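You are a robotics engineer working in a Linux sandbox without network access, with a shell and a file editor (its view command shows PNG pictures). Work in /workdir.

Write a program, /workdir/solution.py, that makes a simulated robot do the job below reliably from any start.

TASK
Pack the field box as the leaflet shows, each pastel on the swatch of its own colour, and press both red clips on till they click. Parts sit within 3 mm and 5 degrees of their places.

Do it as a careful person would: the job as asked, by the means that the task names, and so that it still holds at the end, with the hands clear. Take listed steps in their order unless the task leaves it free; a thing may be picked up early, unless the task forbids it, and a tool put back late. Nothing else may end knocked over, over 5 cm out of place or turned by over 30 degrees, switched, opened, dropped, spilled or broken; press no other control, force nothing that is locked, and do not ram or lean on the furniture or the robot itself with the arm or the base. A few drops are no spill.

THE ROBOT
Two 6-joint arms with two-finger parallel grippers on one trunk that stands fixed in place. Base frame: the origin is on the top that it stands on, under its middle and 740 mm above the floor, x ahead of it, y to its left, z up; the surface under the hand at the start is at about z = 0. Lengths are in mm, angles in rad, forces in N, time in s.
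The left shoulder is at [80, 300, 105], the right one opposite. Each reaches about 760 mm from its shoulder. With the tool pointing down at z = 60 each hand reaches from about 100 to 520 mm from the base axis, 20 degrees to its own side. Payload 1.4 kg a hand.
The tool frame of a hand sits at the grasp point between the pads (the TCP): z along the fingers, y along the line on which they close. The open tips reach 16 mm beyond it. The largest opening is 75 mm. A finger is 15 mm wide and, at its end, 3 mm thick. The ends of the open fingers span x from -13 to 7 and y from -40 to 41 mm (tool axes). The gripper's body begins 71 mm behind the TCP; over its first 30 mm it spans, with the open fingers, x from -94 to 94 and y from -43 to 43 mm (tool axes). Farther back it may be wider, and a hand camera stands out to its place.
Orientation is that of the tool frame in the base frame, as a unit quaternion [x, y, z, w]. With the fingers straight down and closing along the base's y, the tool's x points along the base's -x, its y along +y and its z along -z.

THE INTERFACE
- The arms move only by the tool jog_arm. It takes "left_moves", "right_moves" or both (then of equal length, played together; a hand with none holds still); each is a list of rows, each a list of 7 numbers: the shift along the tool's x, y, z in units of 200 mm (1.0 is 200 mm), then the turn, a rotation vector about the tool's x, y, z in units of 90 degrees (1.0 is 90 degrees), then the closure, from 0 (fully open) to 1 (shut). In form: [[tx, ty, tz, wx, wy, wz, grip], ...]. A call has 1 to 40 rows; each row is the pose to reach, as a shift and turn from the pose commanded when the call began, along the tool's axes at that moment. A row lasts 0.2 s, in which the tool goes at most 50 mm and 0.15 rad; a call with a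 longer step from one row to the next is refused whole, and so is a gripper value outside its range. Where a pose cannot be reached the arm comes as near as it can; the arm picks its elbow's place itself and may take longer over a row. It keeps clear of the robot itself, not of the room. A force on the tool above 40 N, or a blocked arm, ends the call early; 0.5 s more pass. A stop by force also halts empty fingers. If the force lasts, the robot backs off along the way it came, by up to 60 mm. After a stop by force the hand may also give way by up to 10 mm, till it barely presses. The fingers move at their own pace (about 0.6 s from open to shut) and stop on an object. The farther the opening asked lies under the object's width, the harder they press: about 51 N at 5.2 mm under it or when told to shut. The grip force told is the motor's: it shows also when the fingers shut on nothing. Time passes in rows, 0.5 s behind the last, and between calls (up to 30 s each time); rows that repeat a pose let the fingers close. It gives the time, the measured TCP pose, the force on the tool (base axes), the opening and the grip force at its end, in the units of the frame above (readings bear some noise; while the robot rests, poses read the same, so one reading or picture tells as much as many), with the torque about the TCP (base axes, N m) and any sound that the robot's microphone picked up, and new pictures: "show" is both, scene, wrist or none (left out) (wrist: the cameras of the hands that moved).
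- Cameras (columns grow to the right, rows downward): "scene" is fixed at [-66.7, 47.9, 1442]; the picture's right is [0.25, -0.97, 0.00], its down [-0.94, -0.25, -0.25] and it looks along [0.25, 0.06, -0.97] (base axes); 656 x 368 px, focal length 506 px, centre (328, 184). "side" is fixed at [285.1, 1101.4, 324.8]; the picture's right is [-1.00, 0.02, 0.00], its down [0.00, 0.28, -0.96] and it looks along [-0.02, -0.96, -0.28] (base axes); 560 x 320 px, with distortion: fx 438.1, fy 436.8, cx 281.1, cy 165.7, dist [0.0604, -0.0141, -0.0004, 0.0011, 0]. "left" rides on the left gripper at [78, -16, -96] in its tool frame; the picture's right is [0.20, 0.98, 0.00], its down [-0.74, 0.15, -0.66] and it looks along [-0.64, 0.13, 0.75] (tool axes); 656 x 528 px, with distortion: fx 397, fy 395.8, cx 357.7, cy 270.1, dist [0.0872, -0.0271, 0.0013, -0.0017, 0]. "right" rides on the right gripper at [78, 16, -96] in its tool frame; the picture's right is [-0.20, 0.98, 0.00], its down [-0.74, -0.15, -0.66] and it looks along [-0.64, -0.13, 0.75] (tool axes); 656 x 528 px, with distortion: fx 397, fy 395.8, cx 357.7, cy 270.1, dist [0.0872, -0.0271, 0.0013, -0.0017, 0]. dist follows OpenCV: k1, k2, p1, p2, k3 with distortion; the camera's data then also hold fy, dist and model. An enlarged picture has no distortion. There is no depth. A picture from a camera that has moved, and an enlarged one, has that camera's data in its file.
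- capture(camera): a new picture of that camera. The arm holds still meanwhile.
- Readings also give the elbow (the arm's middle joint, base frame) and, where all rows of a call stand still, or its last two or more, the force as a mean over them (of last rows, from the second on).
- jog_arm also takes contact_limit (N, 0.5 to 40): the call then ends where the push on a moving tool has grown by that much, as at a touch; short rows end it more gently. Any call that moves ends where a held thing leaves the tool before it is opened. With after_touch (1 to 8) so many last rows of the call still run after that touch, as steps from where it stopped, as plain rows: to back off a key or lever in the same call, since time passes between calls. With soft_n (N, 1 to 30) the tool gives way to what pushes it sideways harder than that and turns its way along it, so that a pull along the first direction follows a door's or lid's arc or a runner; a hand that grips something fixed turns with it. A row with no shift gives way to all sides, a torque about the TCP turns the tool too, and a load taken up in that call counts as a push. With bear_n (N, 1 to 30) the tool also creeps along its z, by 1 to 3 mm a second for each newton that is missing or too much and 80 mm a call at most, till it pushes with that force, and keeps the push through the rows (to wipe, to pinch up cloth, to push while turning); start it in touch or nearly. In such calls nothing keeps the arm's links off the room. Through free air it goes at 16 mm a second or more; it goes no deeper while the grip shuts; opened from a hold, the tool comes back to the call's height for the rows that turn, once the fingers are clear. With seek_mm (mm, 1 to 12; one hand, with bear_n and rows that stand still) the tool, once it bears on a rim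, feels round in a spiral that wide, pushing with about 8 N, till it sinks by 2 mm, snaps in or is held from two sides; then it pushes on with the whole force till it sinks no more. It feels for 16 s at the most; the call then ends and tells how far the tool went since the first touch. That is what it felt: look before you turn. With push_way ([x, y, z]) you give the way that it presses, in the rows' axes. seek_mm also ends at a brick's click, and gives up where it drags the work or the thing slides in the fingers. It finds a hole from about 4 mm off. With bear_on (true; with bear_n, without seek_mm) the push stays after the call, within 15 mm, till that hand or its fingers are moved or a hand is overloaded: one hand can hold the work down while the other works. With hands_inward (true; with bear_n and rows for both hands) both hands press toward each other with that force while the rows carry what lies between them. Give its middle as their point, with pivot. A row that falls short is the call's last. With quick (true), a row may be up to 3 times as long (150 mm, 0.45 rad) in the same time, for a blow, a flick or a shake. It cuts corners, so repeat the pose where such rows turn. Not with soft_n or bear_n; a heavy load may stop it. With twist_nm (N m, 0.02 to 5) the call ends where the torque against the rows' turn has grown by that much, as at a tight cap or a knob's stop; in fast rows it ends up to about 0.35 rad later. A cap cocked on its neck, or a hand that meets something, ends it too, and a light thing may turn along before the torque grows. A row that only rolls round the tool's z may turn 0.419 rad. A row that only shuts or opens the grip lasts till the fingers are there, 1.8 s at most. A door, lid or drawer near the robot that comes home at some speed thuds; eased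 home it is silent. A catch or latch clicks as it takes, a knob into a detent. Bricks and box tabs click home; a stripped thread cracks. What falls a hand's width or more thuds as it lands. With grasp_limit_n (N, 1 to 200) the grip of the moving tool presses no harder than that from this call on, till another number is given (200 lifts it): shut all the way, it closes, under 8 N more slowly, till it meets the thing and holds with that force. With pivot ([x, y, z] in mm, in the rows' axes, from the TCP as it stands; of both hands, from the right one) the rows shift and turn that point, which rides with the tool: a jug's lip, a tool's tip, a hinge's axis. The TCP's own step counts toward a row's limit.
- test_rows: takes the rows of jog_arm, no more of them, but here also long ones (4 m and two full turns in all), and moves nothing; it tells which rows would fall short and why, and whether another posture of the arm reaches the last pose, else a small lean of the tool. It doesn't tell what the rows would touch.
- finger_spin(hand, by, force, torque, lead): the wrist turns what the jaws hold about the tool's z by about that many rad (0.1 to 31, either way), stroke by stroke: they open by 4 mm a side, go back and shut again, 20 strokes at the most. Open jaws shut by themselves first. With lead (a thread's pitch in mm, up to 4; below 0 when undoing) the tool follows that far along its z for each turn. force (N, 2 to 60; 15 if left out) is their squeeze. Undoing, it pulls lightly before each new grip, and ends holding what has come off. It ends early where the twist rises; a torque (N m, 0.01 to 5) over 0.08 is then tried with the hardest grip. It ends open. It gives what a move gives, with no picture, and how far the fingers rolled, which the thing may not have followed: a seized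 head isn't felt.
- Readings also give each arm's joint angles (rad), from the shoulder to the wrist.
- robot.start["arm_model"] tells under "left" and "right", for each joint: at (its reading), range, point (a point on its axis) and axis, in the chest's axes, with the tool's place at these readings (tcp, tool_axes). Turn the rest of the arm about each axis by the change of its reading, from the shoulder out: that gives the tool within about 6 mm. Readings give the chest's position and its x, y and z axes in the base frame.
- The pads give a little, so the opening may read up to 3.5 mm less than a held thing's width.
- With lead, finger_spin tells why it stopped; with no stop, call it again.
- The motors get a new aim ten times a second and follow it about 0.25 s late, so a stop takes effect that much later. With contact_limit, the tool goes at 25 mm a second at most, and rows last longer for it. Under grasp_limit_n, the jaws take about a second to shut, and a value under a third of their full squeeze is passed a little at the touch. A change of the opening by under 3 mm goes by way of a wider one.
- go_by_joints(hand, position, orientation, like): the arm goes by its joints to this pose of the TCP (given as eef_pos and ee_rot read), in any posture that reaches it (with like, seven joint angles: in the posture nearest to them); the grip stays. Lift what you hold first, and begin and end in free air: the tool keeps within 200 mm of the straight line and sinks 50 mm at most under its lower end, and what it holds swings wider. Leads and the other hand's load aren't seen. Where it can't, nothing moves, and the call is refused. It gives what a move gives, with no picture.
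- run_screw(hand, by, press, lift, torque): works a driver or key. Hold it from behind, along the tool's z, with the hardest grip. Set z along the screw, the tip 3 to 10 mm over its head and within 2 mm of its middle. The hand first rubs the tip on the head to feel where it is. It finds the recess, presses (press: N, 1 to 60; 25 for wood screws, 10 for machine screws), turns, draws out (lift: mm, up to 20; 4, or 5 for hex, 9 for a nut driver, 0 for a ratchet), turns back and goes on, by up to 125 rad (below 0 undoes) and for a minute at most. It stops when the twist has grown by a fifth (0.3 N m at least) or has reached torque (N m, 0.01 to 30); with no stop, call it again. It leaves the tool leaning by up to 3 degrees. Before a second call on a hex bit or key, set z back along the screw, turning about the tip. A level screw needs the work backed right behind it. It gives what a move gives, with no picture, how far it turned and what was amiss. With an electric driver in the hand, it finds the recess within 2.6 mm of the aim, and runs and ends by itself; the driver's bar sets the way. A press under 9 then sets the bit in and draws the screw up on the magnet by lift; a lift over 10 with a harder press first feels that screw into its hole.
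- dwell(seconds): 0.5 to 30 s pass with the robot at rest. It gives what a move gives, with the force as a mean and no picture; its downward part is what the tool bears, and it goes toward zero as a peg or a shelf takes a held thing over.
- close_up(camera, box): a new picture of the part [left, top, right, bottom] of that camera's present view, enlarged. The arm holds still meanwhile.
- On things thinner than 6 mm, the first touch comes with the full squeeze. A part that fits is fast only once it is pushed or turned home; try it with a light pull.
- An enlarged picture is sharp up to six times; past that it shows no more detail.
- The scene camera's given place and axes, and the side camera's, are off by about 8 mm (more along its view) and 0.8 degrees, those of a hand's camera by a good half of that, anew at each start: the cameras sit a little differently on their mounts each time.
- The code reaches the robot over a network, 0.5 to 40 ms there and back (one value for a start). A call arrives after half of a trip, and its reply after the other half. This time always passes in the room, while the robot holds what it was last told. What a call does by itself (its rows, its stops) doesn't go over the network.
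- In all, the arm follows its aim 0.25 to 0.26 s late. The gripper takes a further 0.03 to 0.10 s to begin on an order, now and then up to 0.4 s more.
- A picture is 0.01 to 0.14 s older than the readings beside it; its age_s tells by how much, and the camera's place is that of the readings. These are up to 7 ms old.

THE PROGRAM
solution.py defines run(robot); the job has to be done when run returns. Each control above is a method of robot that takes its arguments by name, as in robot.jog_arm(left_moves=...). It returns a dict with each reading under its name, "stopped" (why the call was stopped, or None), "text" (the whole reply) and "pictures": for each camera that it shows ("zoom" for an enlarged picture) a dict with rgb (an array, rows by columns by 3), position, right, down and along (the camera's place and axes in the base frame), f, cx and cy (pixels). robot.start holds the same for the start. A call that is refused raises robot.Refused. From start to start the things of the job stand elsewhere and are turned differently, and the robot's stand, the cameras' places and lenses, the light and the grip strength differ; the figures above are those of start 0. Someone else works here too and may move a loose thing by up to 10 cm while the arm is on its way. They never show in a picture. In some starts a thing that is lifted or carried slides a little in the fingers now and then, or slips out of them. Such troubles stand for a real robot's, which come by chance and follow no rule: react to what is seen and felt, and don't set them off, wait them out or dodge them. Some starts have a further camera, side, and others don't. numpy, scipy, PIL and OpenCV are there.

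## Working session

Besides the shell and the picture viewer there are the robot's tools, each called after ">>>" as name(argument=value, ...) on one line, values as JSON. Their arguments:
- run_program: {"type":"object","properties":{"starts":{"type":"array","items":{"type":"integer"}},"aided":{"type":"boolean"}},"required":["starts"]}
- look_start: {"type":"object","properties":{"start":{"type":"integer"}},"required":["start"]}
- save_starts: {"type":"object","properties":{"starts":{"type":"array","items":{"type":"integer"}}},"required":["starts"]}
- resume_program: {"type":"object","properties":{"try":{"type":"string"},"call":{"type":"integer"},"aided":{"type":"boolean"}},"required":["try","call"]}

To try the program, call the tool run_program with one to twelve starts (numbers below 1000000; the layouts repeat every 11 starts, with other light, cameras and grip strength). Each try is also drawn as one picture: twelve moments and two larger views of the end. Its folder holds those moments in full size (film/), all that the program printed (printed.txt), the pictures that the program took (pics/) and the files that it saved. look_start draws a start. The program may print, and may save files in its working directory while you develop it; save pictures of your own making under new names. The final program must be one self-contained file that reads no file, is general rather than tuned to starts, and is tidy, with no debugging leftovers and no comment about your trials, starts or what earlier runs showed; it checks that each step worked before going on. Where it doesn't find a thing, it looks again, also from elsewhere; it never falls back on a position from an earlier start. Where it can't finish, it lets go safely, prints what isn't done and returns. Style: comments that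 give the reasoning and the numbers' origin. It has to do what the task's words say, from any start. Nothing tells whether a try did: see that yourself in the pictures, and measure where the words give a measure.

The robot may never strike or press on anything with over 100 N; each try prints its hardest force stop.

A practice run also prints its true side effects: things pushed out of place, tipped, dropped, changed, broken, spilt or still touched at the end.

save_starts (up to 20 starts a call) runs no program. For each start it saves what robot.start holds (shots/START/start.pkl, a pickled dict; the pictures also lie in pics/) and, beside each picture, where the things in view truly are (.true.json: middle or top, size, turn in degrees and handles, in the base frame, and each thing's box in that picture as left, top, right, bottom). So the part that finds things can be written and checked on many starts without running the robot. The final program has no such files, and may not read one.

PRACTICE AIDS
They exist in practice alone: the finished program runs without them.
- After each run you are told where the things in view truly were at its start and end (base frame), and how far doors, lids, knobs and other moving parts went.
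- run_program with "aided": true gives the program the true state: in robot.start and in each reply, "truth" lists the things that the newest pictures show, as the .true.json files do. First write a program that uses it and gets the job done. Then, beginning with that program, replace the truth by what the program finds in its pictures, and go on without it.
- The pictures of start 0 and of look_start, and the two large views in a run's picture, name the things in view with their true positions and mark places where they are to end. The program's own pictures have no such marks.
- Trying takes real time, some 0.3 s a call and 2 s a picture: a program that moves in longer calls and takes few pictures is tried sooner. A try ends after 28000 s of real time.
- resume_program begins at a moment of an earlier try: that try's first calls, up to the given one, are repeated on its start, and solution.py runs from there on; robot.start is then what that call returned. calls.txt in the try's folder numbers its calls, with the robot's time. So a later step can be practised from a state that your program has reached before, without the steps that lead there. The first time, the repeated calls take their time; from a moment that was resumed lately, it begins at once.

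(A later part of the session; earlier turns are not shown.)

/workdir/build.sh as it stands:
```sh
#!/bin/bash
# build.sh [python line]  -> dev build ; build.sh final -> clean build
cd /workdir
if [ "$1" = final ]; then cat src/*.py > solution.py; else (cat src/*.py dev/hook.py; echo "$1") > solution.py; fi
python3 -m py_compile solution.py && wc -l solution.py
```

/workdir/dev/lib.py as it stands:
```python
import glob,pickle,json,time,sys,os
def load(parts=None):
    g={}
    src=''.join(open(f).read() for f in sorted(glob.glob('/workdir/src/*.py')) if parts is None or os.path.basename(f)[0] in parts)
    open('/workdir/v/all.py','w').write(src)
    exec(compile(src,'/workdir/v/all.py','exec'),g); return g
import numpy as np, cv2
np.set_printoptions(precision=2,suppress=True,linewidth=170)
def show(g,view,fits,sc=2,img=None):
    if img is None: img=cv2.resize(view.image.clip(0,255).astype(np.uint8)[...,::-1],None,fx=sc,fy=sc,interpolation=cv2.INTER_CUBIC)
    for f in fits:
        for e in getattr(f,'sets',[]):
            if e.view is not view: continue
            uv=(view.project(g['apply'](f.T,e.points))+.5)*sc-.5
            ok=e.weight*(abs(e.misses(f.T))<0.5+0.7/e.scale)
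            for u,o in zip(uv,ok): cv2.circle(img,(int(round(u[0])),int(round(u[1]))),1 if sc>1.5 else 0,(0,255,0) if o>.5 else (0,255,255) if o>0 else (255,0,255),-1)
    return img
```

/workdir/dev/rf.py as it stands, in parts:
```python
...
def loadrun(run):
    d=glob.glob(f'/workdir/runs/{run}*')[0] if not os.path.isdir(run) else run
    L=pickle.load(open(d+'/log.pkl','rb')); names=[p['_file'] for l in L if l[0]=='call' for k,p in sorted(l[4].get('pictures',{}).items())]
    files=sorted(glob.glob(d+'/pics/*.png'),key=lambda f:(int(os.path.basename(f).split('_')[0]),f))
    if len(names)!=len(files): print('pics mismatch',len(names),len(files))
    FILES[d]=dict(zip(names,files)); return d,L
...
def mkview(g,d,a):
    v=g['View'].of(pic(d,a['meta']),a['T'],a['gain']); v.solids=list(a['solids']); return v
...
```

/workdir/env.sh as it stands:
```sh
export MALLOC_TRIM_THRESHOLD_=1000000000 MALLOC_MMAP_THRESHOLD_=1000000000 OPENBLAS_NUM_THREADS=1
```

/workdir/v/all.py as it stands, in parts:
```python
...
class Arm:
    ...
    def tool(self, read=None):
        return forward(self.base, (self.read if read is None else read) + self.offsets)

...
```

```bash
cd /workdir && cat src/c_fit.py
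```

```text
# ---------------------------------------------------------------- fitting models to pictures

class View:
    """A picture without lens distortion, and the pose T of its camera."""

    def __init__(self, image, focal, centre, T, valid, gain=1.0):
        self.focal, self.centre = np.array(focal, float), np.array(centre, float)
        self.T, self.raw, self.valid, self.gain = T, image, valid, gain
        self.image = cv2.GaussianBlur(image / np.float32(gain), (0, 0), 0.7)    # against grain
        self.solids = []        # whatever hides the scene, as half-spaces in the camera's frame

    @classmethod
    def of(cls, picture, T=None, gain=1.0):
        image = picture['rgb']
        valid = np.ones(image.shape[:2], np.uint8)
        focal = picture['f'], picture.get('fy', picture['f'])
        centre = picture['cx'] - 0.5, picture['cy'] - 0.5       # OpenCV counts pixel middles
        if 'dist' in picture:
            K = np.array([[focal[0], 0, centre[0]], [0, focal[1], centre[1]], [0, 0, 1]])
            maps = cv2.initUndistortRectifyMap(K, np.array(picture['dist'], float), None, K,
                                               valid.shape[::-1], cv2.CV_32FC1)
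            image = cv2.remap(image, *maps, cv2.INTER_CUBIC, borderMode=cv2.BORDER_REPLICATE)
            valid = cv2.remap(valid, *maps, cv2.INTER_NEAREST)
        return cls(image, focal, centre, camera_pose(picture) if T is None else T, valid, gain)

    def project(self, points):
        p = apply(inv(self.T), points)
        return p[..., :2] / np.maximum(p[..., 2:], 1) * self.focal + self.centre

    def rays(self, pixels):
        xy = (np.asarray(pixels, float) - self.centre) / self.focal
        return np.concatenate([xy, np.ones_like(xy[..., :1])], -1) @ self.T[:3, :3].T

    def on_level(self, pixels, z):
        d = self.rays(pixels)
        return self.T[:3, 3] + d * (z - self.T[2, 3]) / np.minimum(d[..., 2:], -1e-3)

    def colours(self, pixels):
        return sample(self.image, pixels)

    def hide(self, T, solids):
        """From now on skip what lies behind these convex pieces, given in the frame T."""
        self.solids += [ConvexHull(apply(inv(self.T) @ T, s)).equations for s in solids]

    def sees(self, points, margin=1.0):
        seen = sample(self.valid, self.project(points), cv2.INTER_NEAREST) > 0
        p = apply(inv(self.T), points)
        for planes in self.solids:
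            rate = p @ planes[:, :3].T
            t = (margin - planes[:, 3]) / np.where(abs(rate) < 1e-9, 1e-9, rate)
            enter = np.where(rate < 0, t, 0).max(1)
            seen &= enter > np.where(rate >= 0, t, 1).min(1).clip(max=1)
        return seen & (p[:, 2] > 20)


def camera_pose(picture):
    U, _, V = np.linalg.svd(np.c_[picture['right'], picture['down'], picture['along']])
    return pose(picture['position'], U @ V)


def sample(image, pixels, mode=cv2.INTER_LINEAR):
    """The image's values at any array of pixels; 0 outside of it."""
    pixels = np.asarray(pixels, np.float32)
    shape = pixels.shape[:-1] + image.shape[2:]
    if not pixels.size:
        return np.zeros(shape, image.dtype)
    rows = pixels.reshape(-1, pixels.shape[-2] if pixels.ndim > 2 else 1, 2)
    return cv2.remap(image, rows, None, mode).reshape(shape)


def cast(blocks, eye, points):
    """For the rays from the eye through the points: the block hit first (-1: none), and
    the colour seen there, with upright faces at 0.6 of a top face's brightness."""
    d = points - eye
    slope = (1 / np.where(abs(d) < 1e-9, 1e-9, d)).T
    depth, which, top = np.full(len(d), np.inf), np.full(len(d), -1), np.zeros(len(d), bool)
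    for k, b in enumerate(blocks):
        low, high = (b[:3] - eye)[:, None] * slope, (b[3:6] - eye)[:, None] * slope
        near = np.minimum(low, high)
        enter = near.max(0)
        hit = (enter <= np.maximum(low, high).min(0)) & (enter > 0) & (enter < depth)
        depth[hit], which[hit], top[hit] = enter[hit], k, near[2, hit] == enter[hit]
    return which, blocks[which, 6:9] * np.where(top, 1, 0.6)[:, None]


def likeness(seen, colour):
    """1 where a colour seen could be this one, shaded or with some glare; toward 0 where not."""
    colour = np.asarray(colour, np.float32)
    hue, tint = (c - c.mean(-1, keepdims=True) for c in (seen, colour))
    level = (seen.mean(-1) + 10) / (colour.mean(-1) + 10)
    shade = level.clip(0.4, 1.4)
    size = np.linalg.norm(tint, axis=-1)
    share = ((hue * tint).sum(-1) / (size ** 2 + 1)).clip(0.55 * shade.clip(max=1), 1.3 * shade)
    off = np.linalg.norm(hue - share[..., None] * tint, axis=-1)
    allowed = 4 + shade * (0.09 * colour.mean(-1) + 0.14 * size)
    return 1 / (1 + (off / allowed) ** 4 + (np.log(level / shade) / 0.35) ** 2)


class Edges:
    """Points on the edges of a model that a view should show, with the colours on both sides."""

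    def __init__(self, view, T, points, along, outward, inner, outer):
        keep = view.sees(apply(T, points + outward)) & view.sees(apply(T, points - outward))
        self.view = view
        self.points, self.along, self.outward = points[keep], along[keep], outward[keep]
        self.inner, self.outer = inner[keep], outer[keep]       # outer is nan where not known

    @classmethod
    def of_blocks(cls, view, T, blocks, others=None):
        """The blocks' edges every 3 mm; `others` hide and back them but are not fitted. A lone
        thin block's short edges get more points, as nothing else tells where it ends."""
        eye = apply(inv(T), view.T[:3, 3])
        rows = []
        for k, b in enumerate(blocks):
            for axis in range(3):
                half = (b[3 + axis] - b[axis]) / 2 - b[9] - 1
                count = max(int(half / 1.5), 7 * (len(blocks) == 1 and half < 3))
                steps = ((np.arange(count) + 0.5) / max(count, 1) * 2 - 1) * half
                rows.append(grid([k], [axis], [-1, 1], [-1, 1], steps))
        k, axis, s1, s2, step = np.vstack(rows).T
        k, axis = k.astype(int), axis.astype(int)
        b, along = blocks[k], np.eye(3)[axis]
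        n1, n2 = np.eye(3)[(axis + 1) % 3] * s1[:, None], np.eye(3)[(axis + 2) % 3] * s2[:, None]
        radius = b[:, 9:]
        core = (b[:, :3] + b[:, 3:6]) / 2 + along * step[:, None]
        core += ((b[:, 3:6] - b[:, :3]) / 2 - radius) * (n1 + n2)
        front1, front2 = (((eye - core) * n).sum(1, keepdims=True) > radius for n in (n1, n2))
        outward = unit(np.cross(along, eye - core))
        outward *= np.sign((outward * np.where(front1, n2, n1)).sum(1, keepdims=True))
        # A rounded edge shows at its middle between two faces in view, else at its outline.
        points = core + radius * np.where(front1 & front2, (n1 + n2) / np.sqrt(2), outward)
        keep = (front1 | front2)[:, 0]
        keep[keep] = view.sees(apply(T, points[keep]))
        k, points, along, outward, radius = (a[keep] for a in (k, points, along, outward, radius))

        scene = blocks if others is None else np.vstack([blocks, others])
        pixel = np.linalg.norm(points - eye, axis=1, keepdims=True) / view.focal[0]
        keep = cast(scene, eye, points - outward * 0.05)[0] == k
        points, along, outward, radius, pixel = (a[keep] for a in (points, along, outward, radius, pixel))
        inner = cast(scene, eye, points - outward * 1.6 * pixel)[1]
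        behind, outer = cast(scene, eye, points + outward * (1.6 * pixel + 0.42 * radius))
        keep = (behind < 0) | (np.linalg.norm(outer - inner, axis=1) > 20)
        outer[behind < 0] = np.nan
        return cls(view, T, *(a[keep] for a in (points, along, outward, inner, outer)))

    def scan(self, T, reach):
        """Rate the places up to `reach` mm to both sides of each point as its edge (0 to 1)."""
        view, R = self.view, T[:3, :3]
        points = apply(T, self.points)
        self.at = view.project(points)
        tangent = unit(view.project(points + 0.1 * self.along @ R.T) - self.at)
        self.normal = tangent[:, ::-1] * [-1, 1]
        rate = ((view.project(points + 0.1 * self.outward @ R.T) - self.at) * self.normal).sum(1)
        self.normal *= np.sign(rate)[:, None]
        self.scale = abs(rate) * 10                                     # pixels per mm
        n = int(2 * reach * np.median(self.scale)) + 2
        self.offsets = np.arange(-n, n + 1) / 2                         # half-pixel steps
        line = self.at[:, None] + np.arange(-n - 5, n + 6)[:, None] / 2 * self.normal[:, None]
        seen = sum(view.colours(line + a * tangent[:, None]) for a in (-1.5, 0, 1.5)) / 3
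        step = seen[:, 7:-3] - seen[:, 3:-7]
        known = ~np.isnan(self.outer[:, 0])
        self.strength = np.empty(step.shape[:2], np.float32)
        # Between two known colours the step must go the right way; against an unknown
        # background, the inner side must have the part's colour and the outer rather not.
        change = (self.outer - self.inner)[known]
        full = np.linalg.norm(change, axis=1, keepdims=True).clip(40, 110) * 0.3
        self.strength[known] = (step[known] * unit(change)[:, None]).sum(2).clip(0) / full
        like = likeness(seen[~known], self.inner[~known, None])
        self.strength[~known] = (np.linalg.norm(step[~known], axis=2) / 18
                                 * like[:, :-10] * (1 - 0.5 * like[:, 10:]))
        inside = sample(view.valid, line, cv2.INTER_NEAREST)
        self.strength *= inside[:, :-10] * inside[:, 10:]

    def match(self, T, reach):
        """The plane through the camera and the best edge near each point, and a weight."""
        self.scan(T, reach)
        s, index = self.strength, np.arange(len(self.at))
        peak = (s[:, 1:-1] >= s[:, :-2]) & (s[:, 1:-1] > s[:, 2:])
        near = np.exp(-(self.offsets[1:-1] / (reach * self.scale[:, None] + 1)) ** 2)
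        merit = peak * s[:, 1:-1].clip(max=1.5) * near
        k = merit.argmax(1) + 1
        before, best, after = s[index, k - 1], s[index, k], s[index, k + 1]
        offset = self.offsets[k] + ((before - after) / (before - 2 * best + after - 1e-9) / 4).clip(-1, 1)
        rays = self.view.rays(self.at + offset[:, None] * self.normal)
        self.planes = unit(np.cross(rays, self.along @ T[:3, :3].T))
        self.weight = (merit.max(1) > 0) * ((best - 0.2) / 0.6).clip(0, 1)

    def misses(self, T):
        return ((apply(T, self.points) - self.view.T[:3, 3]) * self.planes).sum(1)


class Fit:
    """The pose T of a model that best explains the edges in some views, near a guess.

    `edges` gives the model's Edges for a view and a pose. `doubt` holds the standard deviations
    of the guess in the model's own axes. `support` is the share of the edges that were found
    where they should be, and `count` the number of points on them.
    """

    def __init__(self, views, edges, guess, doubt, start=None, reach=4.0, normal=2):
        self.T = guess if start is None else start
        self.support, self.count = 0.0, 0
        for stage, width in enumerate([reach * 0.7 ** k for k in range(9) if reach * 0.7 ** k > 1] + [0.8]):
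            if stage % 3 == 0:
                self.sets = [e for e in (edges(v, self.T) for v in views) if len(e.points) > 3]
                if not self.sets:
                    return
                if stage == 0 and start is None:
                    self.T = self.search(doubt, normal)
            for e in self.sets:
                e.match(self.T, width)
            for _ in range(3):
                self.improve(guess, doubt, width / 2)
        found = np.concatenate([e.weight * (abs(e.misses(self.T)) < 0.5 + 0.7 / e.scale) for e in self.sets])
        self.support, self.count = found.mean(), len(found)

    def search(self, doubt, normal):
        """Try all shifts and turns within 2.5 deviations in the plane across one of the model's
        axes: the ground's plane for a part that lies, the pads' plane for one that is held."""
        e = self.sets[0]
        lever = np.r_[1, 1, 1, np.linalg.norm(np.cross(e.points[:, None], np.eye(3)), axis=2).max(0)]
        ways = [(normal + 1) % 3, (normal + 2) % 3, normal + 3]
        span = 2.5 * (doubt * lever)[ways]
        pitch = max(1.0, span.max() / 9)
        tries = grid(*(np.arange(-(s // pitch), s // pitch + 1) * pitch for s in span)) / lever[ways]
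        e.scan(self.T, np.hypot(*span[:2]) + span[2] / 2)
        pick = slice(None, None, len(e.points) // 300 + 1)
        width = int(pitch * np.median(e.scale)) * 2 + 1
        merit = cv2.blur(cv2.dilate(e.strength[pick].clip(max=1), np.ones((1, width))), (width, 1))
        rates = np.c_[e.outward, np.cross(e.points, e.outward)][:, ways] * e.scale[:, None] * 2
        columns = (tries @ rates[pick].T + len(e.offsets) / 2).astype(int).clip(0, len(e.offsets) - 1)
        score = merit[np.arange(len(merit)), columns].mean(1)
        step = np.zeros(6)
        step[ways] = tries[(score - 0.004 * ((tries / doubt[ways]) ** 2).sum(1)).argmax()]
        return self.T @ nudge(step)

    def improve(self, guess, doubt, tolerance):
        """One robust Gauss-Newton step. A point counts as good to 0.7 mm, although it is found
        far more finely, because neighbours share the model's errors."""
        stiffness, pull = np.diag(doubt ** -2.0), gap(self.T, guess) / doubt ** 2
        for e in self.sets:
            miss, normals = e.misses(self.T), e.planes @ self.T[:3, :3]
            J = np.c_[normals, np.cross(e.points, normals)]
            weight = e.weight / (1 + (miss / tolerance) ** 2) / 0.7 ** 2
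            stiffness += J.T @ (J * weight[:, None])
            pull -= J.T @ (weight * miss)
        self.T = self.T @ nudge(np.linalg.solve(stiffness, pull))


def fit_blocks(views, blocks, guess, doubt, others=None, **options):
    return Fit(views, lambda v, T: Edges.of_blocks(v, T, blocks, others), guess, doubt, **options)
```

```bash
cd /workdir/dev && . ../env.sh && nproc && cat > t102.py <<'EOF'
"""held pastels: do big swings fit better?"""
from rf import *
from multiprocessing import Pool
g=load('abcde'); G=type('G',(),g)
pose,turn,inv,spread=g['pose'],g['turn'],g['inv'],g['spread']
def work(d):
    try: d,L=loadrun(d)
    except Exception as e: return []
    out=[]; S=None; by={}
    for l in L:
        if l[0]=='state': S=l[2]
        if l[0]=='fit' and l[2].startswith('fit_within') and len(l[3]['blocks'])==1 and l[3]['blocks'][0][3]<30:
            by.setdefault(l[1],(S,[]))[1].append(l[3])
    for n,(S,F) in by.items():
        a=F[0]
        if a['support']>=.9 or S is None: continue
        mount=np.array(S['arms'][0 if 'left' in a['meta']['_file'] else 1][1]); tool=a['T']@inv(mount); taken=inv(tool)@a['guess']
        v=mkview(g,d,a); res=[]
        for sw in (-75,-50,-25,25,50,75):
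            guess=tool@pose((0,0,11))@turn(y=sw)@pose((0,0,-11))@taken
            f=g['fit_blocks']([v],a['blocks'],guess,spread(4,.5,4,1,6,1),normal=1)
            res.append((f.support,f.count,sw,np.degrees(g['gap'](a['guess'],f.T)[4]),g['gap'](guess,f.T)[:3].round(1)))
        out.append((os.path.basename(d),n,a['support'],max(x['support'] for x in F),tuple(a['blocks'][0][6:9]),max(res,key=lambda r:r[0]),res))
    return out
if __name__=='__main__':
    D=sorted(glob.glob('/workdir/runs/03[6-8]_*')+glob.glob('/workdir/runs/026_start43'))
    with Pool(8) as p: R=[x for r in p.map(work,D) for x in r]
    pickle.dump(R,open('t102.pkl','wb')); print(len(R))
    for r in R:
        b=r[5]
        if b[0]>min(max(r[2]+.1,.8),r[2]+.35) and b[0]>r[3]: print(r[0],r[1],'%.2f %.2f'%r[2:4],[int(c) for c in r[4]],'-> %.2f n%d sw%d %.0f'%b[:4],b[4])
EOF
time python3 t102.py
```

```text
2
868
036_start112 181 0.72 0.72 [186, 50, 56] -> 0.94 n16 sw-50 43 [ 1.6  0.  -0.9]
036_start87 123 0.86 0.86 [212, 141, 173] -> 1.00 n6 sw-50 -48 [ 2.7 -0.   3.9]
036_start87 124 0.77 0.80 [212, 141, 173] -> 1.00 n5 sw-25 -27 [ 2.3 -0.   2.9]
036_start88 157 0.73 0.73 [196, 114, 49] -> 0.89 n25 sw-50 45 [-4.5 -0.4  5.8]
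036_start88 234 0.68 0.85 [212, 186, 50] -> 1.00 n25 sw-50 -45 [-5.9 -0.2 -2.8]
036_start88 374 0.89 0.89 [218, 218, 215] -> 1.00 n28 sw25 1 [ 1.7 -0.3  7.8]
036_start89 79 0.86 0.86 [212, 141, 173] -> 0.98 n8 sw-75 -68 [9.  0.  1.4]
036_start93 307 0.83 0.83 [218, 218, 215] -> 0.96 n27 sw-25 -28 [ 5.6 -0.2 10.4]
037_start100 76 0.63 0.63 [212, 141, 173] -> 0.89 n14 sw-25 -41 [8.7 0.1 8.9]
037_start100 77 0.57 0.57 [212, 141, 173] -> 0.94 n8 sw-50 -50 [ 7.9 -0.   6.3]
037_start100 104 0.83 0.83 [196, 114, 49] -> 0.94 n16 sw-75 76 [-1.2  0.1  6.4]
037_start100 132 0.79 0.79 [212, 186, 50] -> 0.89 n38 sw25 5 [-0.1 -0.5  2.8]
037_start102 233 0.69 0.82 [41, 41, 44] -> 0.83 n34 sw25 8 [0.9 0.  4.2]
037_start103 175 0.74 0.79 [47, 83, 187] -> 0.86 n41 sw25 3 [ 2.  -0.4  4.1]
037_start134 334 0.84 0.84 [212, 186, 50] -> 0.95 n56 sw50 57 [ 4.1 -0.4 -8.7]
037_start134 336 0.59 0.68 [212, 186, 50] -> 0.82 n51 sw50 58 [ 0.   0.9 -7.8]
037_start134 399 0.77 0.77 [71, 138, 69] -> 0.92 n26 sw-50 -47 [2.5 0.4 2.1]
037_start95 151 0.87 0.87 [47, 83, 187] -> 0.98 n39 sw25 1 [ 3.6 -0.3  2.8]
037_start95 245 0.78 0.94 [133, 134, 140] -> 0.96 n38 sw-25 -20 [1.  0.1 7.7]
037_start97 111 0.83 0.94 [196, 114, 49] -> 0.94 n42 sw25 -3 [0.4 0.1 4.3]
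037_start97 206 0.73 0.73 [41, 146, 151] -> 0.90 n51 sw25 31 [  0.5  -0.  -12.2]
037_start98 112 0.65 0.68 [196, 114, 49] -> 0.88 n27 sw-25 -28 [3.2 0.2 8.7]
037_start98 258 0.72 0.72 [133, 134, 140] -> 0.87 n25 sw-25 26 [-4.3  0.2  6.5]
037_start98 271 0.77 0.81 [218, 218, 215] -> 0.92 n39 sw25 5 [-0.7 -0.3  3.5]
037_start99 181 0.76 0.80 [110, 65, 154] -> 0.91 n37 sw25 2 [ 2.6 -0.3  4.3]
037_start99 267 0.71 0.72 [107, 70, 51] -> 0.82 n26 sw-25 -35 [9.6 0.2 1.7]
037_start99 293 0.71 0.71 [218, 218, 215] -> 1.00 n15 sw-25 -39 [11.  -0.   1.5]
038_start105 160 0.80 0.91 [212, 186, 50] -> 0.94 n36 sw25 -1 [-2.2  0.2  5.5]
038_start109 92 0.74 0.77 [212, 141, 173] -> 1.00 n7 sw-25 20 [-4.1  0.1 -0.9]
038_start109 93 0.50 0.54 [212, 141, 173] -> 1.00 n7 sw-50 52 [-4.8 -0.  -5.8]
038_start109 269 0.67 0.80 [41, 41, 44] -> 0.84 n31 sw-25 24 [ 2.  -0.2  1.2]
038_start110 95 0.77 0.77 [212, 141, 173] -> 0.93 n25 sw-25 28 [-6.2  0.1  8.8]
038_start111 257 0.60 0.60 [107, 70, 51] -> 1.00 n11 sw-75 -91 [ 7.4  0.  -5.8]
038_start111 270 0.11 0.44 [107, 70, 51] -> 0.54 n13 sw-50 -50 [2.9 0.1 1.1]
038_start113 287 0.73 0.73 [218, 218, 215] -> 0.84 n25 sw-25 24 [-1.  -0.3  3. ]
038_start115 202 0.83 0.83 [71, 138, 69] -> 0.99 n22 sw-75 73 [-0.2  0.1  8.6]
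038_start116 124 0.73 0.73 [186, 50, 56] -> 0.85 n38 sw25 5 [ 2.1 -0.6  3.3]
038_start116 218 0.71 0.71 [71, 138, 69] -> 0.83 n38 sw25 4 [ 1.9 -0.6  3.5]
038_start134 369 0.72 0.72 [133, 134, 140] -> 0.86 n24 sw-25 30 [-6.4  0.1  6.4]
038_start156 135 0.90 0.90 [212, 141, 173] -> 1.00 n29 sw-25 -28 [ 5.1 -0.1  6.7]
real	1m1.399s
user	1m55.747s
sys	0m2.455s
```

```bash
cd /workdir && cat src/d_find.py
```

```text
# ---------------------------------------------------------------- finding parts anywhere

class Overhead(View):
    """Pictures from one place, joined and turned into a view straight down on a region."""
    LEVEL = 20          # about the height of the parts' tops
    PIXEL = 1.25        # mm; a divider's top is then five pixels wide

    def __init__(self, views, low, high):
        eye = views[0].T[:3, 3]
        size = tuple(int(n) for n in (np.array(high) - low) / self.PIXEL)
        focal = (eye[2] - self.LEVEL) / self.PIXEL
        self.T, self.focal = pose(eye) @ turn(x=180), np.array([focal, focal])
        self.centre = np.array([eye[0] - low[0], high[1] - eye[1]]) / self.PIXEL
        image, valid = np.zeros((size[1], size[0], 3), np.uint8), np.zeros(size[::-1], np.uint8)
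        rays = self.rays([(0, 0), (1, 0), (0, 1)])
        for v in views:
            K = np.array([[v.focal[0], 0, v.centre[0]], [0, v.focal[1], v.centre[1]], [0, 0, 1]])
            H = K @ v.T[:3, :3].T @ np.c_[rays[1] - rays[0], rays[2] - rays[0], rays[0]]
            inner = cv2.erode(v.valid, np.ones((5, 5)), borderValue=0)
            seen = cv2.warpPerspective(inner, H, size, flags=cv2.WARP_INVERSE_MAP) > 0
            patch = cv2.warpPerspective(v.raw, H, size, flags=cv2.WARP_INVERSE_MAP | cv2.INTER_CUBIC)[seen]
            if valid[seen].any():       # exposures differ, which would leave seams
                patch = patch * np.median(((image[seen] + 1.0) / (patch + 1.0))[valid[seen] > 0], 0)
            image[seen], valid[seen] = patch.round().clip(0, 255), 1
        super().__init__(image, self.focal, self.centre, self.T, valid, views[0].gain)
        self.known, self.leaflets = np.zeros_like(valid), np.zeros_like(valid)      # not searched
        # For 16 directions: how clear an edge runs across it at or next to each pixel, 0 to 15.
        gx, gy = (cv2.Sobel(self.image, cv2.CV_32F, *d, scale=1 / 8) for d in ((1, 0), (0, 1)))
        xx, xy, yy = (cv2.transform(a * b, np.ones((1, 3))) for a, b in ((gx, gx), (gx, gy), (gy, gy)))
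        self.across = []
        for angle in np.arange(16) * np.pi / 16:
            c, s = float(np.cos(angle)), float(np.sin(angle))
            power = 3 * (c * c * xx + 2 * c * s * xy + s * s * yy) - 2 * (xx + yy)
            clear = np.sqrt(power.clip(0))
            clear = (16.5 * clear / (clear + 7)).clip(max=15).astype(np.uint8)
            self.across.append(cv2.dilate(clear, np.ones((3, 3))))

    def rule_out(self, T, blocks):
        """Nothing else is to be found where this thing lies."""
        self.hide(T, corners(blocks))
        outline = cv2.convexHull(self.project(apply(T, corners(blocks))).reshape(-1, 2).astype(np.int32))
        cv2.fillConvexPoly(self.known, outline, 1)

    def rectangles(self, top, count, ground=BOARD_TOP / 2):
        """The best places for the top face of this block, as (score, pose) with its part
        standing at that height. An edge behind a known thing counts as half seen."""
        level = top[5] + ground
        half = (top[3:5] - top[9] / 3) * self.focal[0] / (self.T[2, 3] - level)
        pad = int(np.hypot(*half)) + 2
        maps = [np.pad(np.where(self.known, 8, m), pad) for m in self.across]
        rows, columns = self.valid.shape
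        best, which = np.zeros((rows, columns), np.uint16), np.zeros((rows, columns), np.uint8)
        angles = np.linspace(0, np.pi, int(min(half[0], 70) * 1.2), endpoint=False)
        for index, angle in enumerate(angles):
            axes = np.array([[np.cos(angle), np.sin(angle)], [-np.sin(angle), np.cos(angle)]])
            pairs = []
            for k in (0, 1):
                edge = maps[int(round(angle / np.pi * 16) + 8 * k) % 16]
                sides = []
                for sign in (-1, 1):
                    total = np.zeros((rows, columns), np.uint8)
                    for t in np.linspace(-1, 1, 8) * max(half[1 - k] - 3, 0.5):
                        u, v = np.round(pad + sign * half[k] * axes[k] + t * axes[1 - k]).astype(int)
                        total += edge[v:v + rows, u:u + columns]
                    sides.append(total)
                pairs.append(cv2.multiply(*sides, scale=1 / 60))
            score = cv2.multiply(*pairs, dtype=cv2.CV_16U)
            which = cv2.max(which, cv2.compare(score, best, cv2.CMP_GT) & index)
            best = cv2.max(best, score)
        best[cv2.erode(self.leaflets | self.known, np.ones((7, 7))) > 0] = 0
        found = []
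        for _ in range(count):
            _, score, _, (u, v) = cv2.minMaxLoc(best)
            cv2.circle(best, (u, v), int(min(half[1], 12)) + 3, 0, -1)
            place = self.on_level((u, v), level) - [0, 0, top[5]]
            found.append(((score / 240 ** 2) ** 0.25, pose(place) @ turn(z=-np.degrees(angles[which[v, u]]))))
        return found


class Plan(Overhead):
    """The scene camera's view of the table, which also tells free ground from clutter."""

    def __init__(self, views, low, high):
        super().__init__(views, low, high)
        self.grounds = self.bare_ground()
        for _ in range(3):
            self.level_tint()
            self.grounds = self.bare_ground()
        if self.grounds[1].any():       # the board serves as the colour reference
            self.image *= np.float32(BOARD / np.median(self.image[self.grounds[1] > 0], 0)).clip(0.6, 1.6)
        self.stands = []        # pose and blocks of the leaflets and of the wall behind them
        self.find_leaflets()

    def bare_ground(self):
        """Masks of table and board, by their tints, which shadows change little. They are among
        the three commonest within the arms' easy reach, with the grey of robot and foam; the
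        board's is the least blue of those that are not far rarer than the second."""
        smooth = cv2.blur(self.image, (3, 3)) + 3
        tint = (smooth[..., :2] / smooth.sum(2, keepdims=True) * 200).astype(np.uint8)
        rest = (self.valid > 0) & (smooth[..., 1] > 35)
        reach = int(self.project((500, 0, self.LEVEL))[0])
        kinds = []
        for _ in range(3):
            counts = cv2.calcHist([tint[:, :reach]], [0, 1], rest[:, :reach].astype(np.uint8), [200, 200], [0, 200] * 2)
            peak = np.array(cv2.minMaxLoc(cv2.GaussianBlur(counts, (0, 0), 1))[3][::-1])
            mask = rest & (np.linalg.norm((tint - peak.astype(np.float32)) / [6, 3.5], axis=2) < 1)
            kinds.append((mask[:, :reach].sum(), peak.sum(), mask.astype(np.uint8)))
            rest = rest & ~mask
        kinds.sort(key=lambda k: -k[0])
        board = max((k for k in kinds if k[0] >= 0.4 * kinds[1][0]), key=lambda k: k[1])
        return [next(k for k in kinds if k is not board)[2], board[2]]

    def level_tint(self):
        """A lamp from one side tints the table unevenly. Each ground is of one colour, so what
        differs from that, averaged over some 80 mm, is the light's and is divided out."""
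        def shrunk(image):
            return cv2.resize(np.float32(image), None, fx=1 / 8, fy=1 / 8, interpolation=cv2.INTER_AREA)
        logs = np.log(shrunk(self.image) + 3)
        tint, sums = logs - logs.mean(2, keepdims=True), np.zeros((*logs.shape[:2], 4), np.float32)
        for mask in self.grounds:
            bare = shrunk(mask) > 0.9
            bare[:, int(self.project((520, 0, self.LEVEL))[0] / 8):] = False      # leaflets stand there
            if bare.any():
                sums[bare] = np.c_[tint[bare] - np.median(tint[bare], 0), np.ones(bare.sum())]
        sums = cv2.GaussianBlur(sums, (0, 0), 10 / self.PIXEL)
        self.image /= cv2.resize(np.exp(sums[..., :3] / (sums[..., 3:] + 1e-3)), self.valid.shape[::-1])

    def find_leaflets(self):
        """A leaflet is a big patch of white beyond the board (x = 520) and the parked arms, with
        holes where its pictures are. It is 300 mm high and leans back by 33 degrees from its
        lower edge, toward a wall some 200 mm behind that."""
        white = self.image.min(2) > np.maximum(0.82 * self.image.max(2), 112)
        white = cv2.morphologyEx(white & ~(self.grounds[0] | self.grounds[1]), cv2.MORPH_OPEN, np.ones((3, 3)))
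        outlines = cv2.findContours(cv2.dilate(white, np.ones((3, 3))), cv2.RETR_EXTERNAL, cv2.CHAIN_APPROX_SIMPLE)[0]
        for hull in map(cv2.convexHull, outlines):
            if cv2.contourArea(hull) > 5000 and self.on_level(hull.mean((0, 1)), 0)[0] > 520:
                cv2.fillConvexPoly(self.leaflets, hull, 1)
                outline = self.on_level(cv2.approxPolyDP(hull, 6, True)[:, 0], 0)
                foot = outline[outline[:, 0] < outline[:, 0].min() + 25]
                T = pose((foot[:, 0].mean(), 0, 0))
                ends = np.array([foot[:, 1].min(), foot[:, 1].max()])
                self.stands += [(T @ turn(y=33), np.array([block((0, 150), tuple(ends), (0, 300), PAPER)])),
                                (T, np.array([block((185, 400), tuple(ends + [-250, 250]), (0, 1000), PAPER)]))]

    def ground_shares(self, points):
        """How many of these points show the bare table, and how many the bare board."""
        pixels = self.project(points)
        return np.array([sample(mask, pixels, cv2.INTER_NEAREST).mean() for mask in self.grounds])

    def even(self, points):
        """Whether no edge runs through these points."""
        pixels = self.project(points)
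        return (np.max([sample(m, pixels, cv2.INTER_NEAREST) for m in self.across[::2]], 0) > 7).mean() < 0.04

    def grounded(self, T, blocks):
        """T moved along the line of sight to the height of the ground round the part."""
        table, board = self.ground_shares(apply(T, ring(blocks))) + 0.01
        sight = T[:3, 3] - self.T[:3, 3]
        return pose(sight * (BOARD_TOP * board / (table + board) - T[2, 3]) / sight[2]) @ T

    def map_clutter(self):
        """Note how far it is to the big things that are neither ground nor known."""
        other = self.valid & ~(self.grounds[0] | self.grounds[1] | cv2.dilate(self.known, np.ones((5, 5))))
        other = cv2.morphologyEx(other & ~self.leaflets, cv2.MORPH_CLOSE, np.ones((5, 5)))
        other = cv2.morphologyEx(other, cv2.MORPH_OPEN, np.ones((29, 29)))      # stains are smaller
        self.clutter = cv2.distanceTransform((other == 0).astype(np.uint8), cv2.DIST_L2, 3) * self.PIXEL

    def clutter_gap(self, points):
        """How far points keep from the leaflets and from that clutter: cloths, 45 mm high."""
        pixels = self.project(points * [1, 1, 0]).clip(0, np.array(self.valid.shape[::-1]) - 1.01)
        return min([np.maximum(sample(self.clutter, pixels), points[:, 2] - 45).min()]
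                   + [block_gap(points, T, blocks) for T, blocks in self.stands])


def colour_at(view, T, x, y, z):
    """The median colour on a patch of a part, or None where it is hidden."""
    points = apply(T, grid(x, y, [z]))
    points = points[view.sees(points)]
    return np.median(view.colours(view.project(points)), 0) if len(points) > 3 else None


def swatch_colours(view, box):
    return [colour_at(view, box, np.linspace(x - 13, x + 13, 9), [y - 3, y, y + 3], SWATCH) for x, y in POCKETS]


def colour_distance(seen, colour):
    """In deviations. Sun and shade change the brightness by some 13 %, the tint by some 5 %."""
    sheen = 15 + 0.3 * np.max(colour, -1, keepdims=True)      # swamps a strong colour's weak channels
    d = np.log(seen + sheen) - np.log(colour + sheen)
    level = d.mean(-1, keepdims=True)
    return np.sqrt((((d - level) / 0.05) ** 2).sum(-1) + (level[..., 0] / 0.13) ** 2)


def surface(view, T, blocks):
    """Points spread over the box that are in view, and the colours that they should show."""
    points = grid(np.arange(-150, 151, 5.3), np.arange(-90, 91, 4.1), [FOAM_TOP])
    points = points[view.sees(apply(T, points), 3)]
    which, colours = cast(blocks, apply(inv(T), view.T[:3, 3]), points)
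    return apply(T, points[which >= 0]), colours[which >= 0]


def camera_gain(view, T):
    """By how much a camera shows the empty box's foam and walls brighter, per colour."""
    points, colours = surface(view, T, BOX)
    plain = (colours == FOAM).all(1) | (colours == WALNUT).all(1)
    return view.gain * np.median(view.colours(view.project(points[plain])) / colours[plain], 0)


def colour_misfit(seen, colours):
    """The share of many points whose tint or relative brightness is wrong, from logarithms."""
    level = (seen - colours).mean(-1, keepdims=True)
    tint = (((seen - colours - level) / 0.2) ** 2).sum(-1, keepdims=True)
    return (tint + ((level - np.median(level, -2, keepdims=True)) / 0.5) ** 2).clip(max=1).mean((-2, -1))


def pocket_off(view, T, blocks):
    """Whether the box's colours fit better one pocket or one bay away, where edges look the same.
    What a shift takes out of view counts like a wrong match, of which some 60 % misfits. With
    little of the box in view, as past a held cover, there is no telling."""
    misfits, counts = [], []
    for shift in ((0, 0, 0), (0, ROW, 0), (0, -ROW, 0), (BAY, 0, 0), (-BAY, 0, 0)):
        points, colours = surface(view, T @ pose(shift), blocks)
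        seen = view.colours(view.project(points))
        misfits.append(colour_misfit(np.log(seen + 15), np.log(colours + 15)) if len(points) > 100 else 1)
        counts.append(len(points) + 1)
    shares = (np.array(counts) / counts[0]).clip(max=1)
    return counts[0] > 150 and (shares * misfits + (1 - shares) * 0.6).min() < 0.88 * misfits[0]


def match_box(view, T, blocks, doubt):
    """The pose near T at which the box's colours fit the picture best. Its edges alone would not
    do from afar, since they repeat with the pockets. Random poses are tried, the best kept and
    varied, each time by less; a variation is sized by how far it moves the picture."""
    points, colours = surface(view, T, blocks)
    if len(points) < 50:
        return T
    random = np.random.default_rng(0)
    pick = random.permutation(len(points))[:350]
    points, colours = apply(inv(T), points[pick]), np.log(colours[pick] + 15).astype(np.float32)
    rates = np.array([view.project(apply(T @ nudge(step / 100), points)) - view.project(apply(T, points))
                      for step in np.diag(doubt)]).reshape(6, -1) * 100

    def misfit(image, steps):
        moves = steps * doubt
        placed = points @ Rotation.from_rotvec(moves[:, 3:]).as_matrix().transpose(0, 2, 1) + moves[:, None, :3]
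        seen = sample(image, view.project(apply(T, placed)))
        tinge = np.median(seen - colours, 1, keepdims=True)     # white balance is off by up to some 15 %
        tinge = (tinge - tinge.mean(2, keepdims=True)).clip(-0.15, 0.15)
        outside = (seen[..., 0] == 0).mean(1)
        return colour_misfit(seen - tinge, colours) + 0.5 * outside ** 2 + 0.001 * (steps ** 2).sum(1)
    best = np.zeros((1, 6))
    for pixels, count in ((1000, 5000), (16, 2000), (11, 1500), (7, 1000), (4, 600), (2, 400)):
        shape = np.linalg.inv(rates @ rates.T / len(points) / (pixels / 2) ** 2 + np.eye(6))
        steps = np.resize(best, (count, 6)) + random.multivariate_normal(np.zeros(6), shape, count)
        image = np.log(cv2.GaussianBlur(view.image, (0, 0), min(pixels / 4, 4)) + 15)
        costs = np.concatenate([misfit(image, some) for some in np.split(steps, count // 50)])
        best = steps[np.argsort(costs)[:count // 50]]
    return T @ nudge(best[0] * doubt)


def footprint(blocks, margin, step=6.0):
    """Points that cover the ground under these blocks and a margin round them."""
    low, high = blocks[:, :2].min(0) - margin, blocks[:, 3:5].max(0) + margin
    return grid(*(np.linspace(a, b, int((b - a) / step) + 2) for a, b in zip(low, high)), [0])


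def ring(blocks):
    points = footprint(blocks, 16)
    return points[(abs(points[:, :2]) > blocks[:, 3:5].max(0) + 7).any(1)]


def top_points(part):
    """Points on the face that a part is searched by, clear of its edges."""
    x, y, z = part.mark[3:6]
    return grid(np.linspace(5 - x, x - 5, 9), np.linspace(-1, 1, 3) * max(y - 5, 1), [z])


def paint(view, points):
    """The colour of a patch and how mottled it is (1: as by grain), or None if it is mostly hidden.
    A part is of one colour all over, which tells it from swatches and print."""
    seen = view.colours(view.project(points[view.sees(points)]))
    if len(seen) < 0.35 * len(points):
        return None, np.inf
    colour = np.median(seen, 0)
    return colour, np.percentile(np.linalg.norm(seen - colour, axis=1), 75) / (0.06 * colour.max() + 5)


def sightings(plan, parts):
    """Where the plan shows these parts of one kind: a pose or None for each."""
    model = parts[0]
    patch, surround = top_points(model), ring(model.blocks)
    colours = np.array([p.mark[6:9] for p in parts])
    found = []
    for shape, T in plan.rectangles(model.mark, 250 if model.kind in ('pastel', 'cover') else 60):
        colour, mottle = paint(plan, apply(T, patch))
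        # Bare ground round it tells a part from pictures on the leaflets and from the box.
        cost = 8 * (1 - shape) + 8 * max(0.55 - plan.ground_shares(apply(T, surround)).sum(), 0)
        if colour is not None:
            found.append((cost + min(mottle, 3) + min(colour_distance(colour, colours).min(), 3), cost, colour, T))
    kept = []
    for _, cost, colour, T in sorted(found, key=lambda f: f[0])[:3 * len(parts) + 10]:
        blocks = pastel_blocks(colour) if model.kind == 'pastel' else model.blocks
        fit = fit_blocks([plan], blocks, plan.grounded(T, blocks), spread(2.5, 2, 1, 2, 3, 3), reach=3)
        colour, mottle = paint(plan, apply(fit.T, patch))
        if colour is not None:
            # A shadow's edge mottles a true part too, so much mottle counts little more than some.
            kept.append((cost + 2.2 * np.log1p(mottle) + 8 * (1 - fit.support), colour, fit.T))
    kept.sort(key=lambda f: f[0] + colour_distance(f[1], colours).min())
    apart = []
    for cost, colour, T in kept:
        size = model.blocks[:, 3:5].max(0) * [1.7, 1.5] + [0, 3]
        if all((abs(apply(inv(other), T[:3, 3])[:2]) > size).any() for _, _, other in apart):
            apart.append((cost, colour, T))
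    costs = np.array([cost + colour_distance(colour, colours) for cost, colour, _ in apart]).reshape(-1, len(parts))
    for column, part in enumerate(parts):
        for row, (_, _, T) in enumerate(apart):
            # Parts that look alike keep their places; a place that a hand found empty is doubted.
            costs[row, column] -= 0.2 * (part.T is not None and np.linalg.norm(gap(part.T, T)[:3]) < 20)
            costs[row, column] += 3 * sum(np.linalg.norm(place - T[:2, 3]) < 12 for place in part.absent)
    costs = np.vstack([costs, np.full((len(parts),) * 2, 11.0)])        # rows for "not seen"
    rows, columns = linear_sum_assignment(costs)
    poses = [None] * len(parts)
    for row, column in zip(rows, columns):
        poses[column] = apart[row][2] if row < len(apart) else None
    return poses
```

```bash
cd /workdir && cat src/f_plan.py
```

```text
# ---------------------------------------------------------------- choosing grasps

TIP = np.array([-1, 0, 8])      # the middle of the fingertips' rounding, whose radius is 8
REGRIP = 7                      # the cost of setting a part down and taking it anew


class Grasp:
    """A way to take a part. `held` is the part's pose in the tool frame once the pads have
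    squared it up; `reach` is the tool's pose in the part's frame just before they close."""

    def __init__(self, part, side, along, pitch, lean, twist, play):
        self.side, self.width = side, 2 * part.hold[3 if side % 180 else 4]
        middle = pose((0, 0, part.tip + 8)) @ turn(z=side) @ DOWN @ pose((along, 0, 0))
        hand = turn(y=pitch) @ pose(-TIP)
        self.held, self.reach = inv(middle @ hand), middle @ turn(x=lean, z=twist) @ hand
        self.opening = min(self.width + 2 * play + 0.3 * (abs(lean) + abs(twist)), 75)
        self.cost = ((pitch / 12) ** 2 + (abs(lean) + abs(twist)) / 3 + 5 * (side % 180 != part.side)
                     + abs(along - part.along[0]) / 5 + 1.5 * (play < 7))


def grasps(part):
    """All ways to take a part, the plainest first. Only a pastel is light and short enough to
    be taken at a slant or askew."""
    if part.kind != 'pastel':
        options = grid(range(0, 360, 180 - part.side), part.along, [0, -10, 10, -20], [0], [0], [7, 4])
    else:
        pitches = [0, -10, 10, -20, 20, -30, 30, -38, -45]      # at -48 the camera is on the ground
        twists = [-20, -10, 0, 10, 20]
        options = np.vstack([grid([0, 180], part.along, pitches, [0], [0], [7, 4]),
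                             grid([90, 270], [0], pitches, [0], [0], [7, 4]),
                             grid([90, 270], [0], pitches[-2:], [-9, 0, 9], twists, [4]),
                             grid([0, 180], [0, 12], pitches, [-18, -9, 0, 9, 18], twists, [7])])
    return sorted((Grasp(part, *o) for o in np.unique(options, axis=0)), key=lambda g: g.cost)


def crowding(room):
    """The cost of having only so many mm of room; the map is good to about 2."""
    return 0.1 * max(8 - room, 0) ** 2 + 4 * max(2 - room, 0)


class Scene:
    """What is known of where things are, and what follows for the arms."""

    def __init__(self):
        self.parts = kit()
        self.grasps = {kind: grasps(p) for kind, p in {p.kind: p for p in self.parts}.items()}
        self.box, self.plan, self.racks = None, None, []

    def contents(self, kinds=KINDS):
        """The packed parts' blocks, in the box's frame."""
        return np.vstack([np.empty((0, 10))]
                         + [moved(p.blocks, p.seat) for p in self.parts if p.packed and p.kind in kinds])

    def box_in_colour(self):
        return np.vstack([BOX, self.contents()] + [moved(np.array([block(17, 6, (0, 0.1), swatch_colour(p))]), p.seat)
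                                                   for p in self.parts if p.kind == 'pastel'])

    def things(self, but=None, box=BOX_HULL):
        """Pose and blocks of all that stands about, but for one part."""
        return [(self.box, np.vstack([box, self.contents()]))] + [(T, RACK) for T in self.racks] + [
            (p.T, p.blocks) for p in self.parts if p.T is not None and p is not but]

    def over_box(self, part):
        """The corners of a loose part that lie within the box's outline, in the box's frame."""
        points = apply(inv(self.box) @ part.T, corners(part.blocks)[0])
        return points[(abs(points[:, :2]) < (144, 84)).all(1)]

    def in_box(self, part):
        return part.T is not None and (self.over_box(part)[:, 2] > FOAM_TOP).any()

    def pinned(self, part):
        """Whether the box rests on this part."""
        return part.T is not None and len(self.over_box(part)) > 0 and not self.in_box(part)

    def room(self, points, but=None):
        """How far these points keep from everything except the ground and one part."""
        middle = points.mean(0)
        span = np.linalg.norm(points - middle, axis=1).max()
        near = [(T, blocks) for T, blocks in self.things(but)
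                if np.linalg.norm(T[:3, 3] - middle) < span + abs(blocks[:, :6]).max() * 1.3 + 40]
        robot = block_gap(points, np.eye(4), ROBOT)     # coarse blocks: below 8 mm test_rows decides
        return min([self.plan.clutter_gap(points), max(robot, 0.4 * robot + 4.8)]
                   + [block_gap(points, T, blocks) for T, blocks in near])

    def hand_cost(self, arm, T, opening, part, rise=12):
        """The cost of bringing the hand to T from above; infinite where the arm cannot."""
        q, above = arm.joints(T, 0.06), arm.joints(pose((0, 0, rise)) @ T, 0.03)
        if q is None or above is None:
            return np.inf
        strain = max(3 - 25 * np.minimum(above - LOWEST, HIGHEST - above).min(), 0)
        points = arm.body(q, opening)
        sunk = max(min(part.T[2, 3] if part.T is not None else 9, BOARD_TOP) + 2 - points[:, 2].min(), 0)
        links = np.linspace(arm.base, T[:3, 3] + [0, 0, 200], 20)       # up to 45 mm to each side
        room = min(self.room(points, part), block_gap(links, np.eye(4), COLUMN) - 42)
        return crowding(room) + 3 * sunk + strain if room > -4 else np.inf

    def seating(self, arm, part, held, width):
        """The cost of packing a part that is held so, and which way round to do it. Held at
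        more of a slant, or the other way across, the camera judges it too poorly."""
        if -held[2, 2] < np.cos(np.radians(16)) or (abs(held[0, 0]) > 0.5) == bool(part.side):
            return np.inf, None
        seats = part.seat, part.seat @ turn(z=180)
        costs = [self.hand_cost(arm, self.box @ s @ inv(held), width + 6, part, part.entry + 8) for s in seats]
        return min(costs), seats[np.argmin(costs)]

    def options(self, part, arms):
        """Each arm and grasp that can lift a part, cheapest first, worked out as they are asked for."""
        queue, order, onward = [], itertools.count(), {}
        for grasp in self.grasps[part.kind]:
            while queue and queue[0][0] <= grasp.cost:
                yield heapq.heappop(queue)[2:]
            for arm in arms:
                cost = grasp.cost + self.hand_cost(arm, part.T @ grasp.reach, grasp.opening, part)
                if cost < 80:
                    key = arm, grasp.held.tobytes()
                    if key not in onward:
                        seating = self.seating(arm, part, grasp.held, grasp.width)[0] / 3
                        onward[key] = seating if seating < REGRIP else REGRIP * (1 + part.regrips)
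                    cost += onward[key] + part.shunned.get((arm, grasp.side), 0)
                    heapq.heappush(queue, (cost, next(order), arm, grasp))
        yield from (option[2:] for option in sorted(queue))

    def lookout(self, arm, T, angles):
        """Readings at cruising height over T, with the hand turned by the handiest of these angles."""
        options = [arm.lifted(arm.near(T @ turn(z=angle) @ DOWN)) for angle in angles]
        return min(options, key=lambda q: crowding(self.room(arm.body(q, 75)))
                   + 5 * (abs(q[5]) > 2) + abs(q[5] - arm.aim[5]))

    def free_spot(self, arm, arms):
        """A pose on bare, even ground where this arm can set its part down and either arm can
        take it up for packing; failing that, where the part came from."""
        part, area = arm.part, footprint(arm.part.blocks, 7)
        takers = [(g.cost + self.seating(a, part, g.held, g.width)[0] / 3, a, g)
                  for g in self.grasps[part.kind][:30] for a in arms]
        takers = sorted(takers, key=lambda t: t[0])[:6]
        spots = grid(np.arange(130, 491, 15), np.arange(-260, 561, 15))
        from_box, from_hand = (np.linalg.norm(spots - T[:2, 3], axis=1) for T in (self.box, arm.tool()))
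        spots, best = spots[np.argsort(from_box + 0.3 * from_hand)], (45, part.origin)
        for rank, (x, y, yaw) in enumerate((*spot, yaw) for spot in spots for yaw in range(0, 180, 30)):
            if rank / 300 > best[0]:
                break
            T = pose((x, y, 0)) @ turn(z=yaw)
            table, board = self.plan.ground_shares(apply(T, area))
            if max(table, board) < 0.97 or not self.plan.even(apply(T, area)):
                continue
            T[2, 3] = BOARD_TOP * (board > table)
            cost = rank / 300 + crowding(self.room(apply(T, area) + [0, 0, 12], part) - 3)
            if cost < best[0]:
                ways = T, T @ turn(z=180)
                costs = [self.hand_cost(arm, W @ inv(arm.held), arm.width + 12, part) for W in ways]
                cost, T = cost + min(costs), ways[np.argmin(costs)]
            if cost < best[0]:
                cost += min([2 * REGRIP] + [more - takers[0][0] + self.hand_cost(taker, T @ g.reach, g.opening, part)
                                            for more, taker, g in takers if more < np.inf])
                best = min(best, (cost, T), key=lambda b: b[0])
        return best[1]
```

```bash
cd /workdir && cp -r src dev/src_038 && ./build.sh final && grep -n -i "open(\|pickle\|truth\|imread\|imwrite\|DEV\b\|start [0-9]\|trial\|earlier run" solution.py; awk 'length>120' solution.py | wc -l; grep -n "print(" solution.py; tail -5 solution.py; md5sum solution.py; python3 -m pyflakes solution.py 2>/dev/null | head
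```

```text
1971 solution.py
0
770:def footprint(blocks, margin, step=6.0):
777:    points = footprint(blocks, 16)
1280:        part, area = arm.part, footprint(arm.part.blocks, 7)
1925:                print('Setback:', trouble)
1963:            print('Not packed:', ', '.join(left))
1965:            print('All is packed, but a clip has not clicked.')
1967:            print('All is packed, and both clips have clicked.')
            print('All is packed, and both clips have clicked.')


def run(robot):
    Job(robot).work()
05b4f79c42241f139bbee7a4e846b738  solution.py
```

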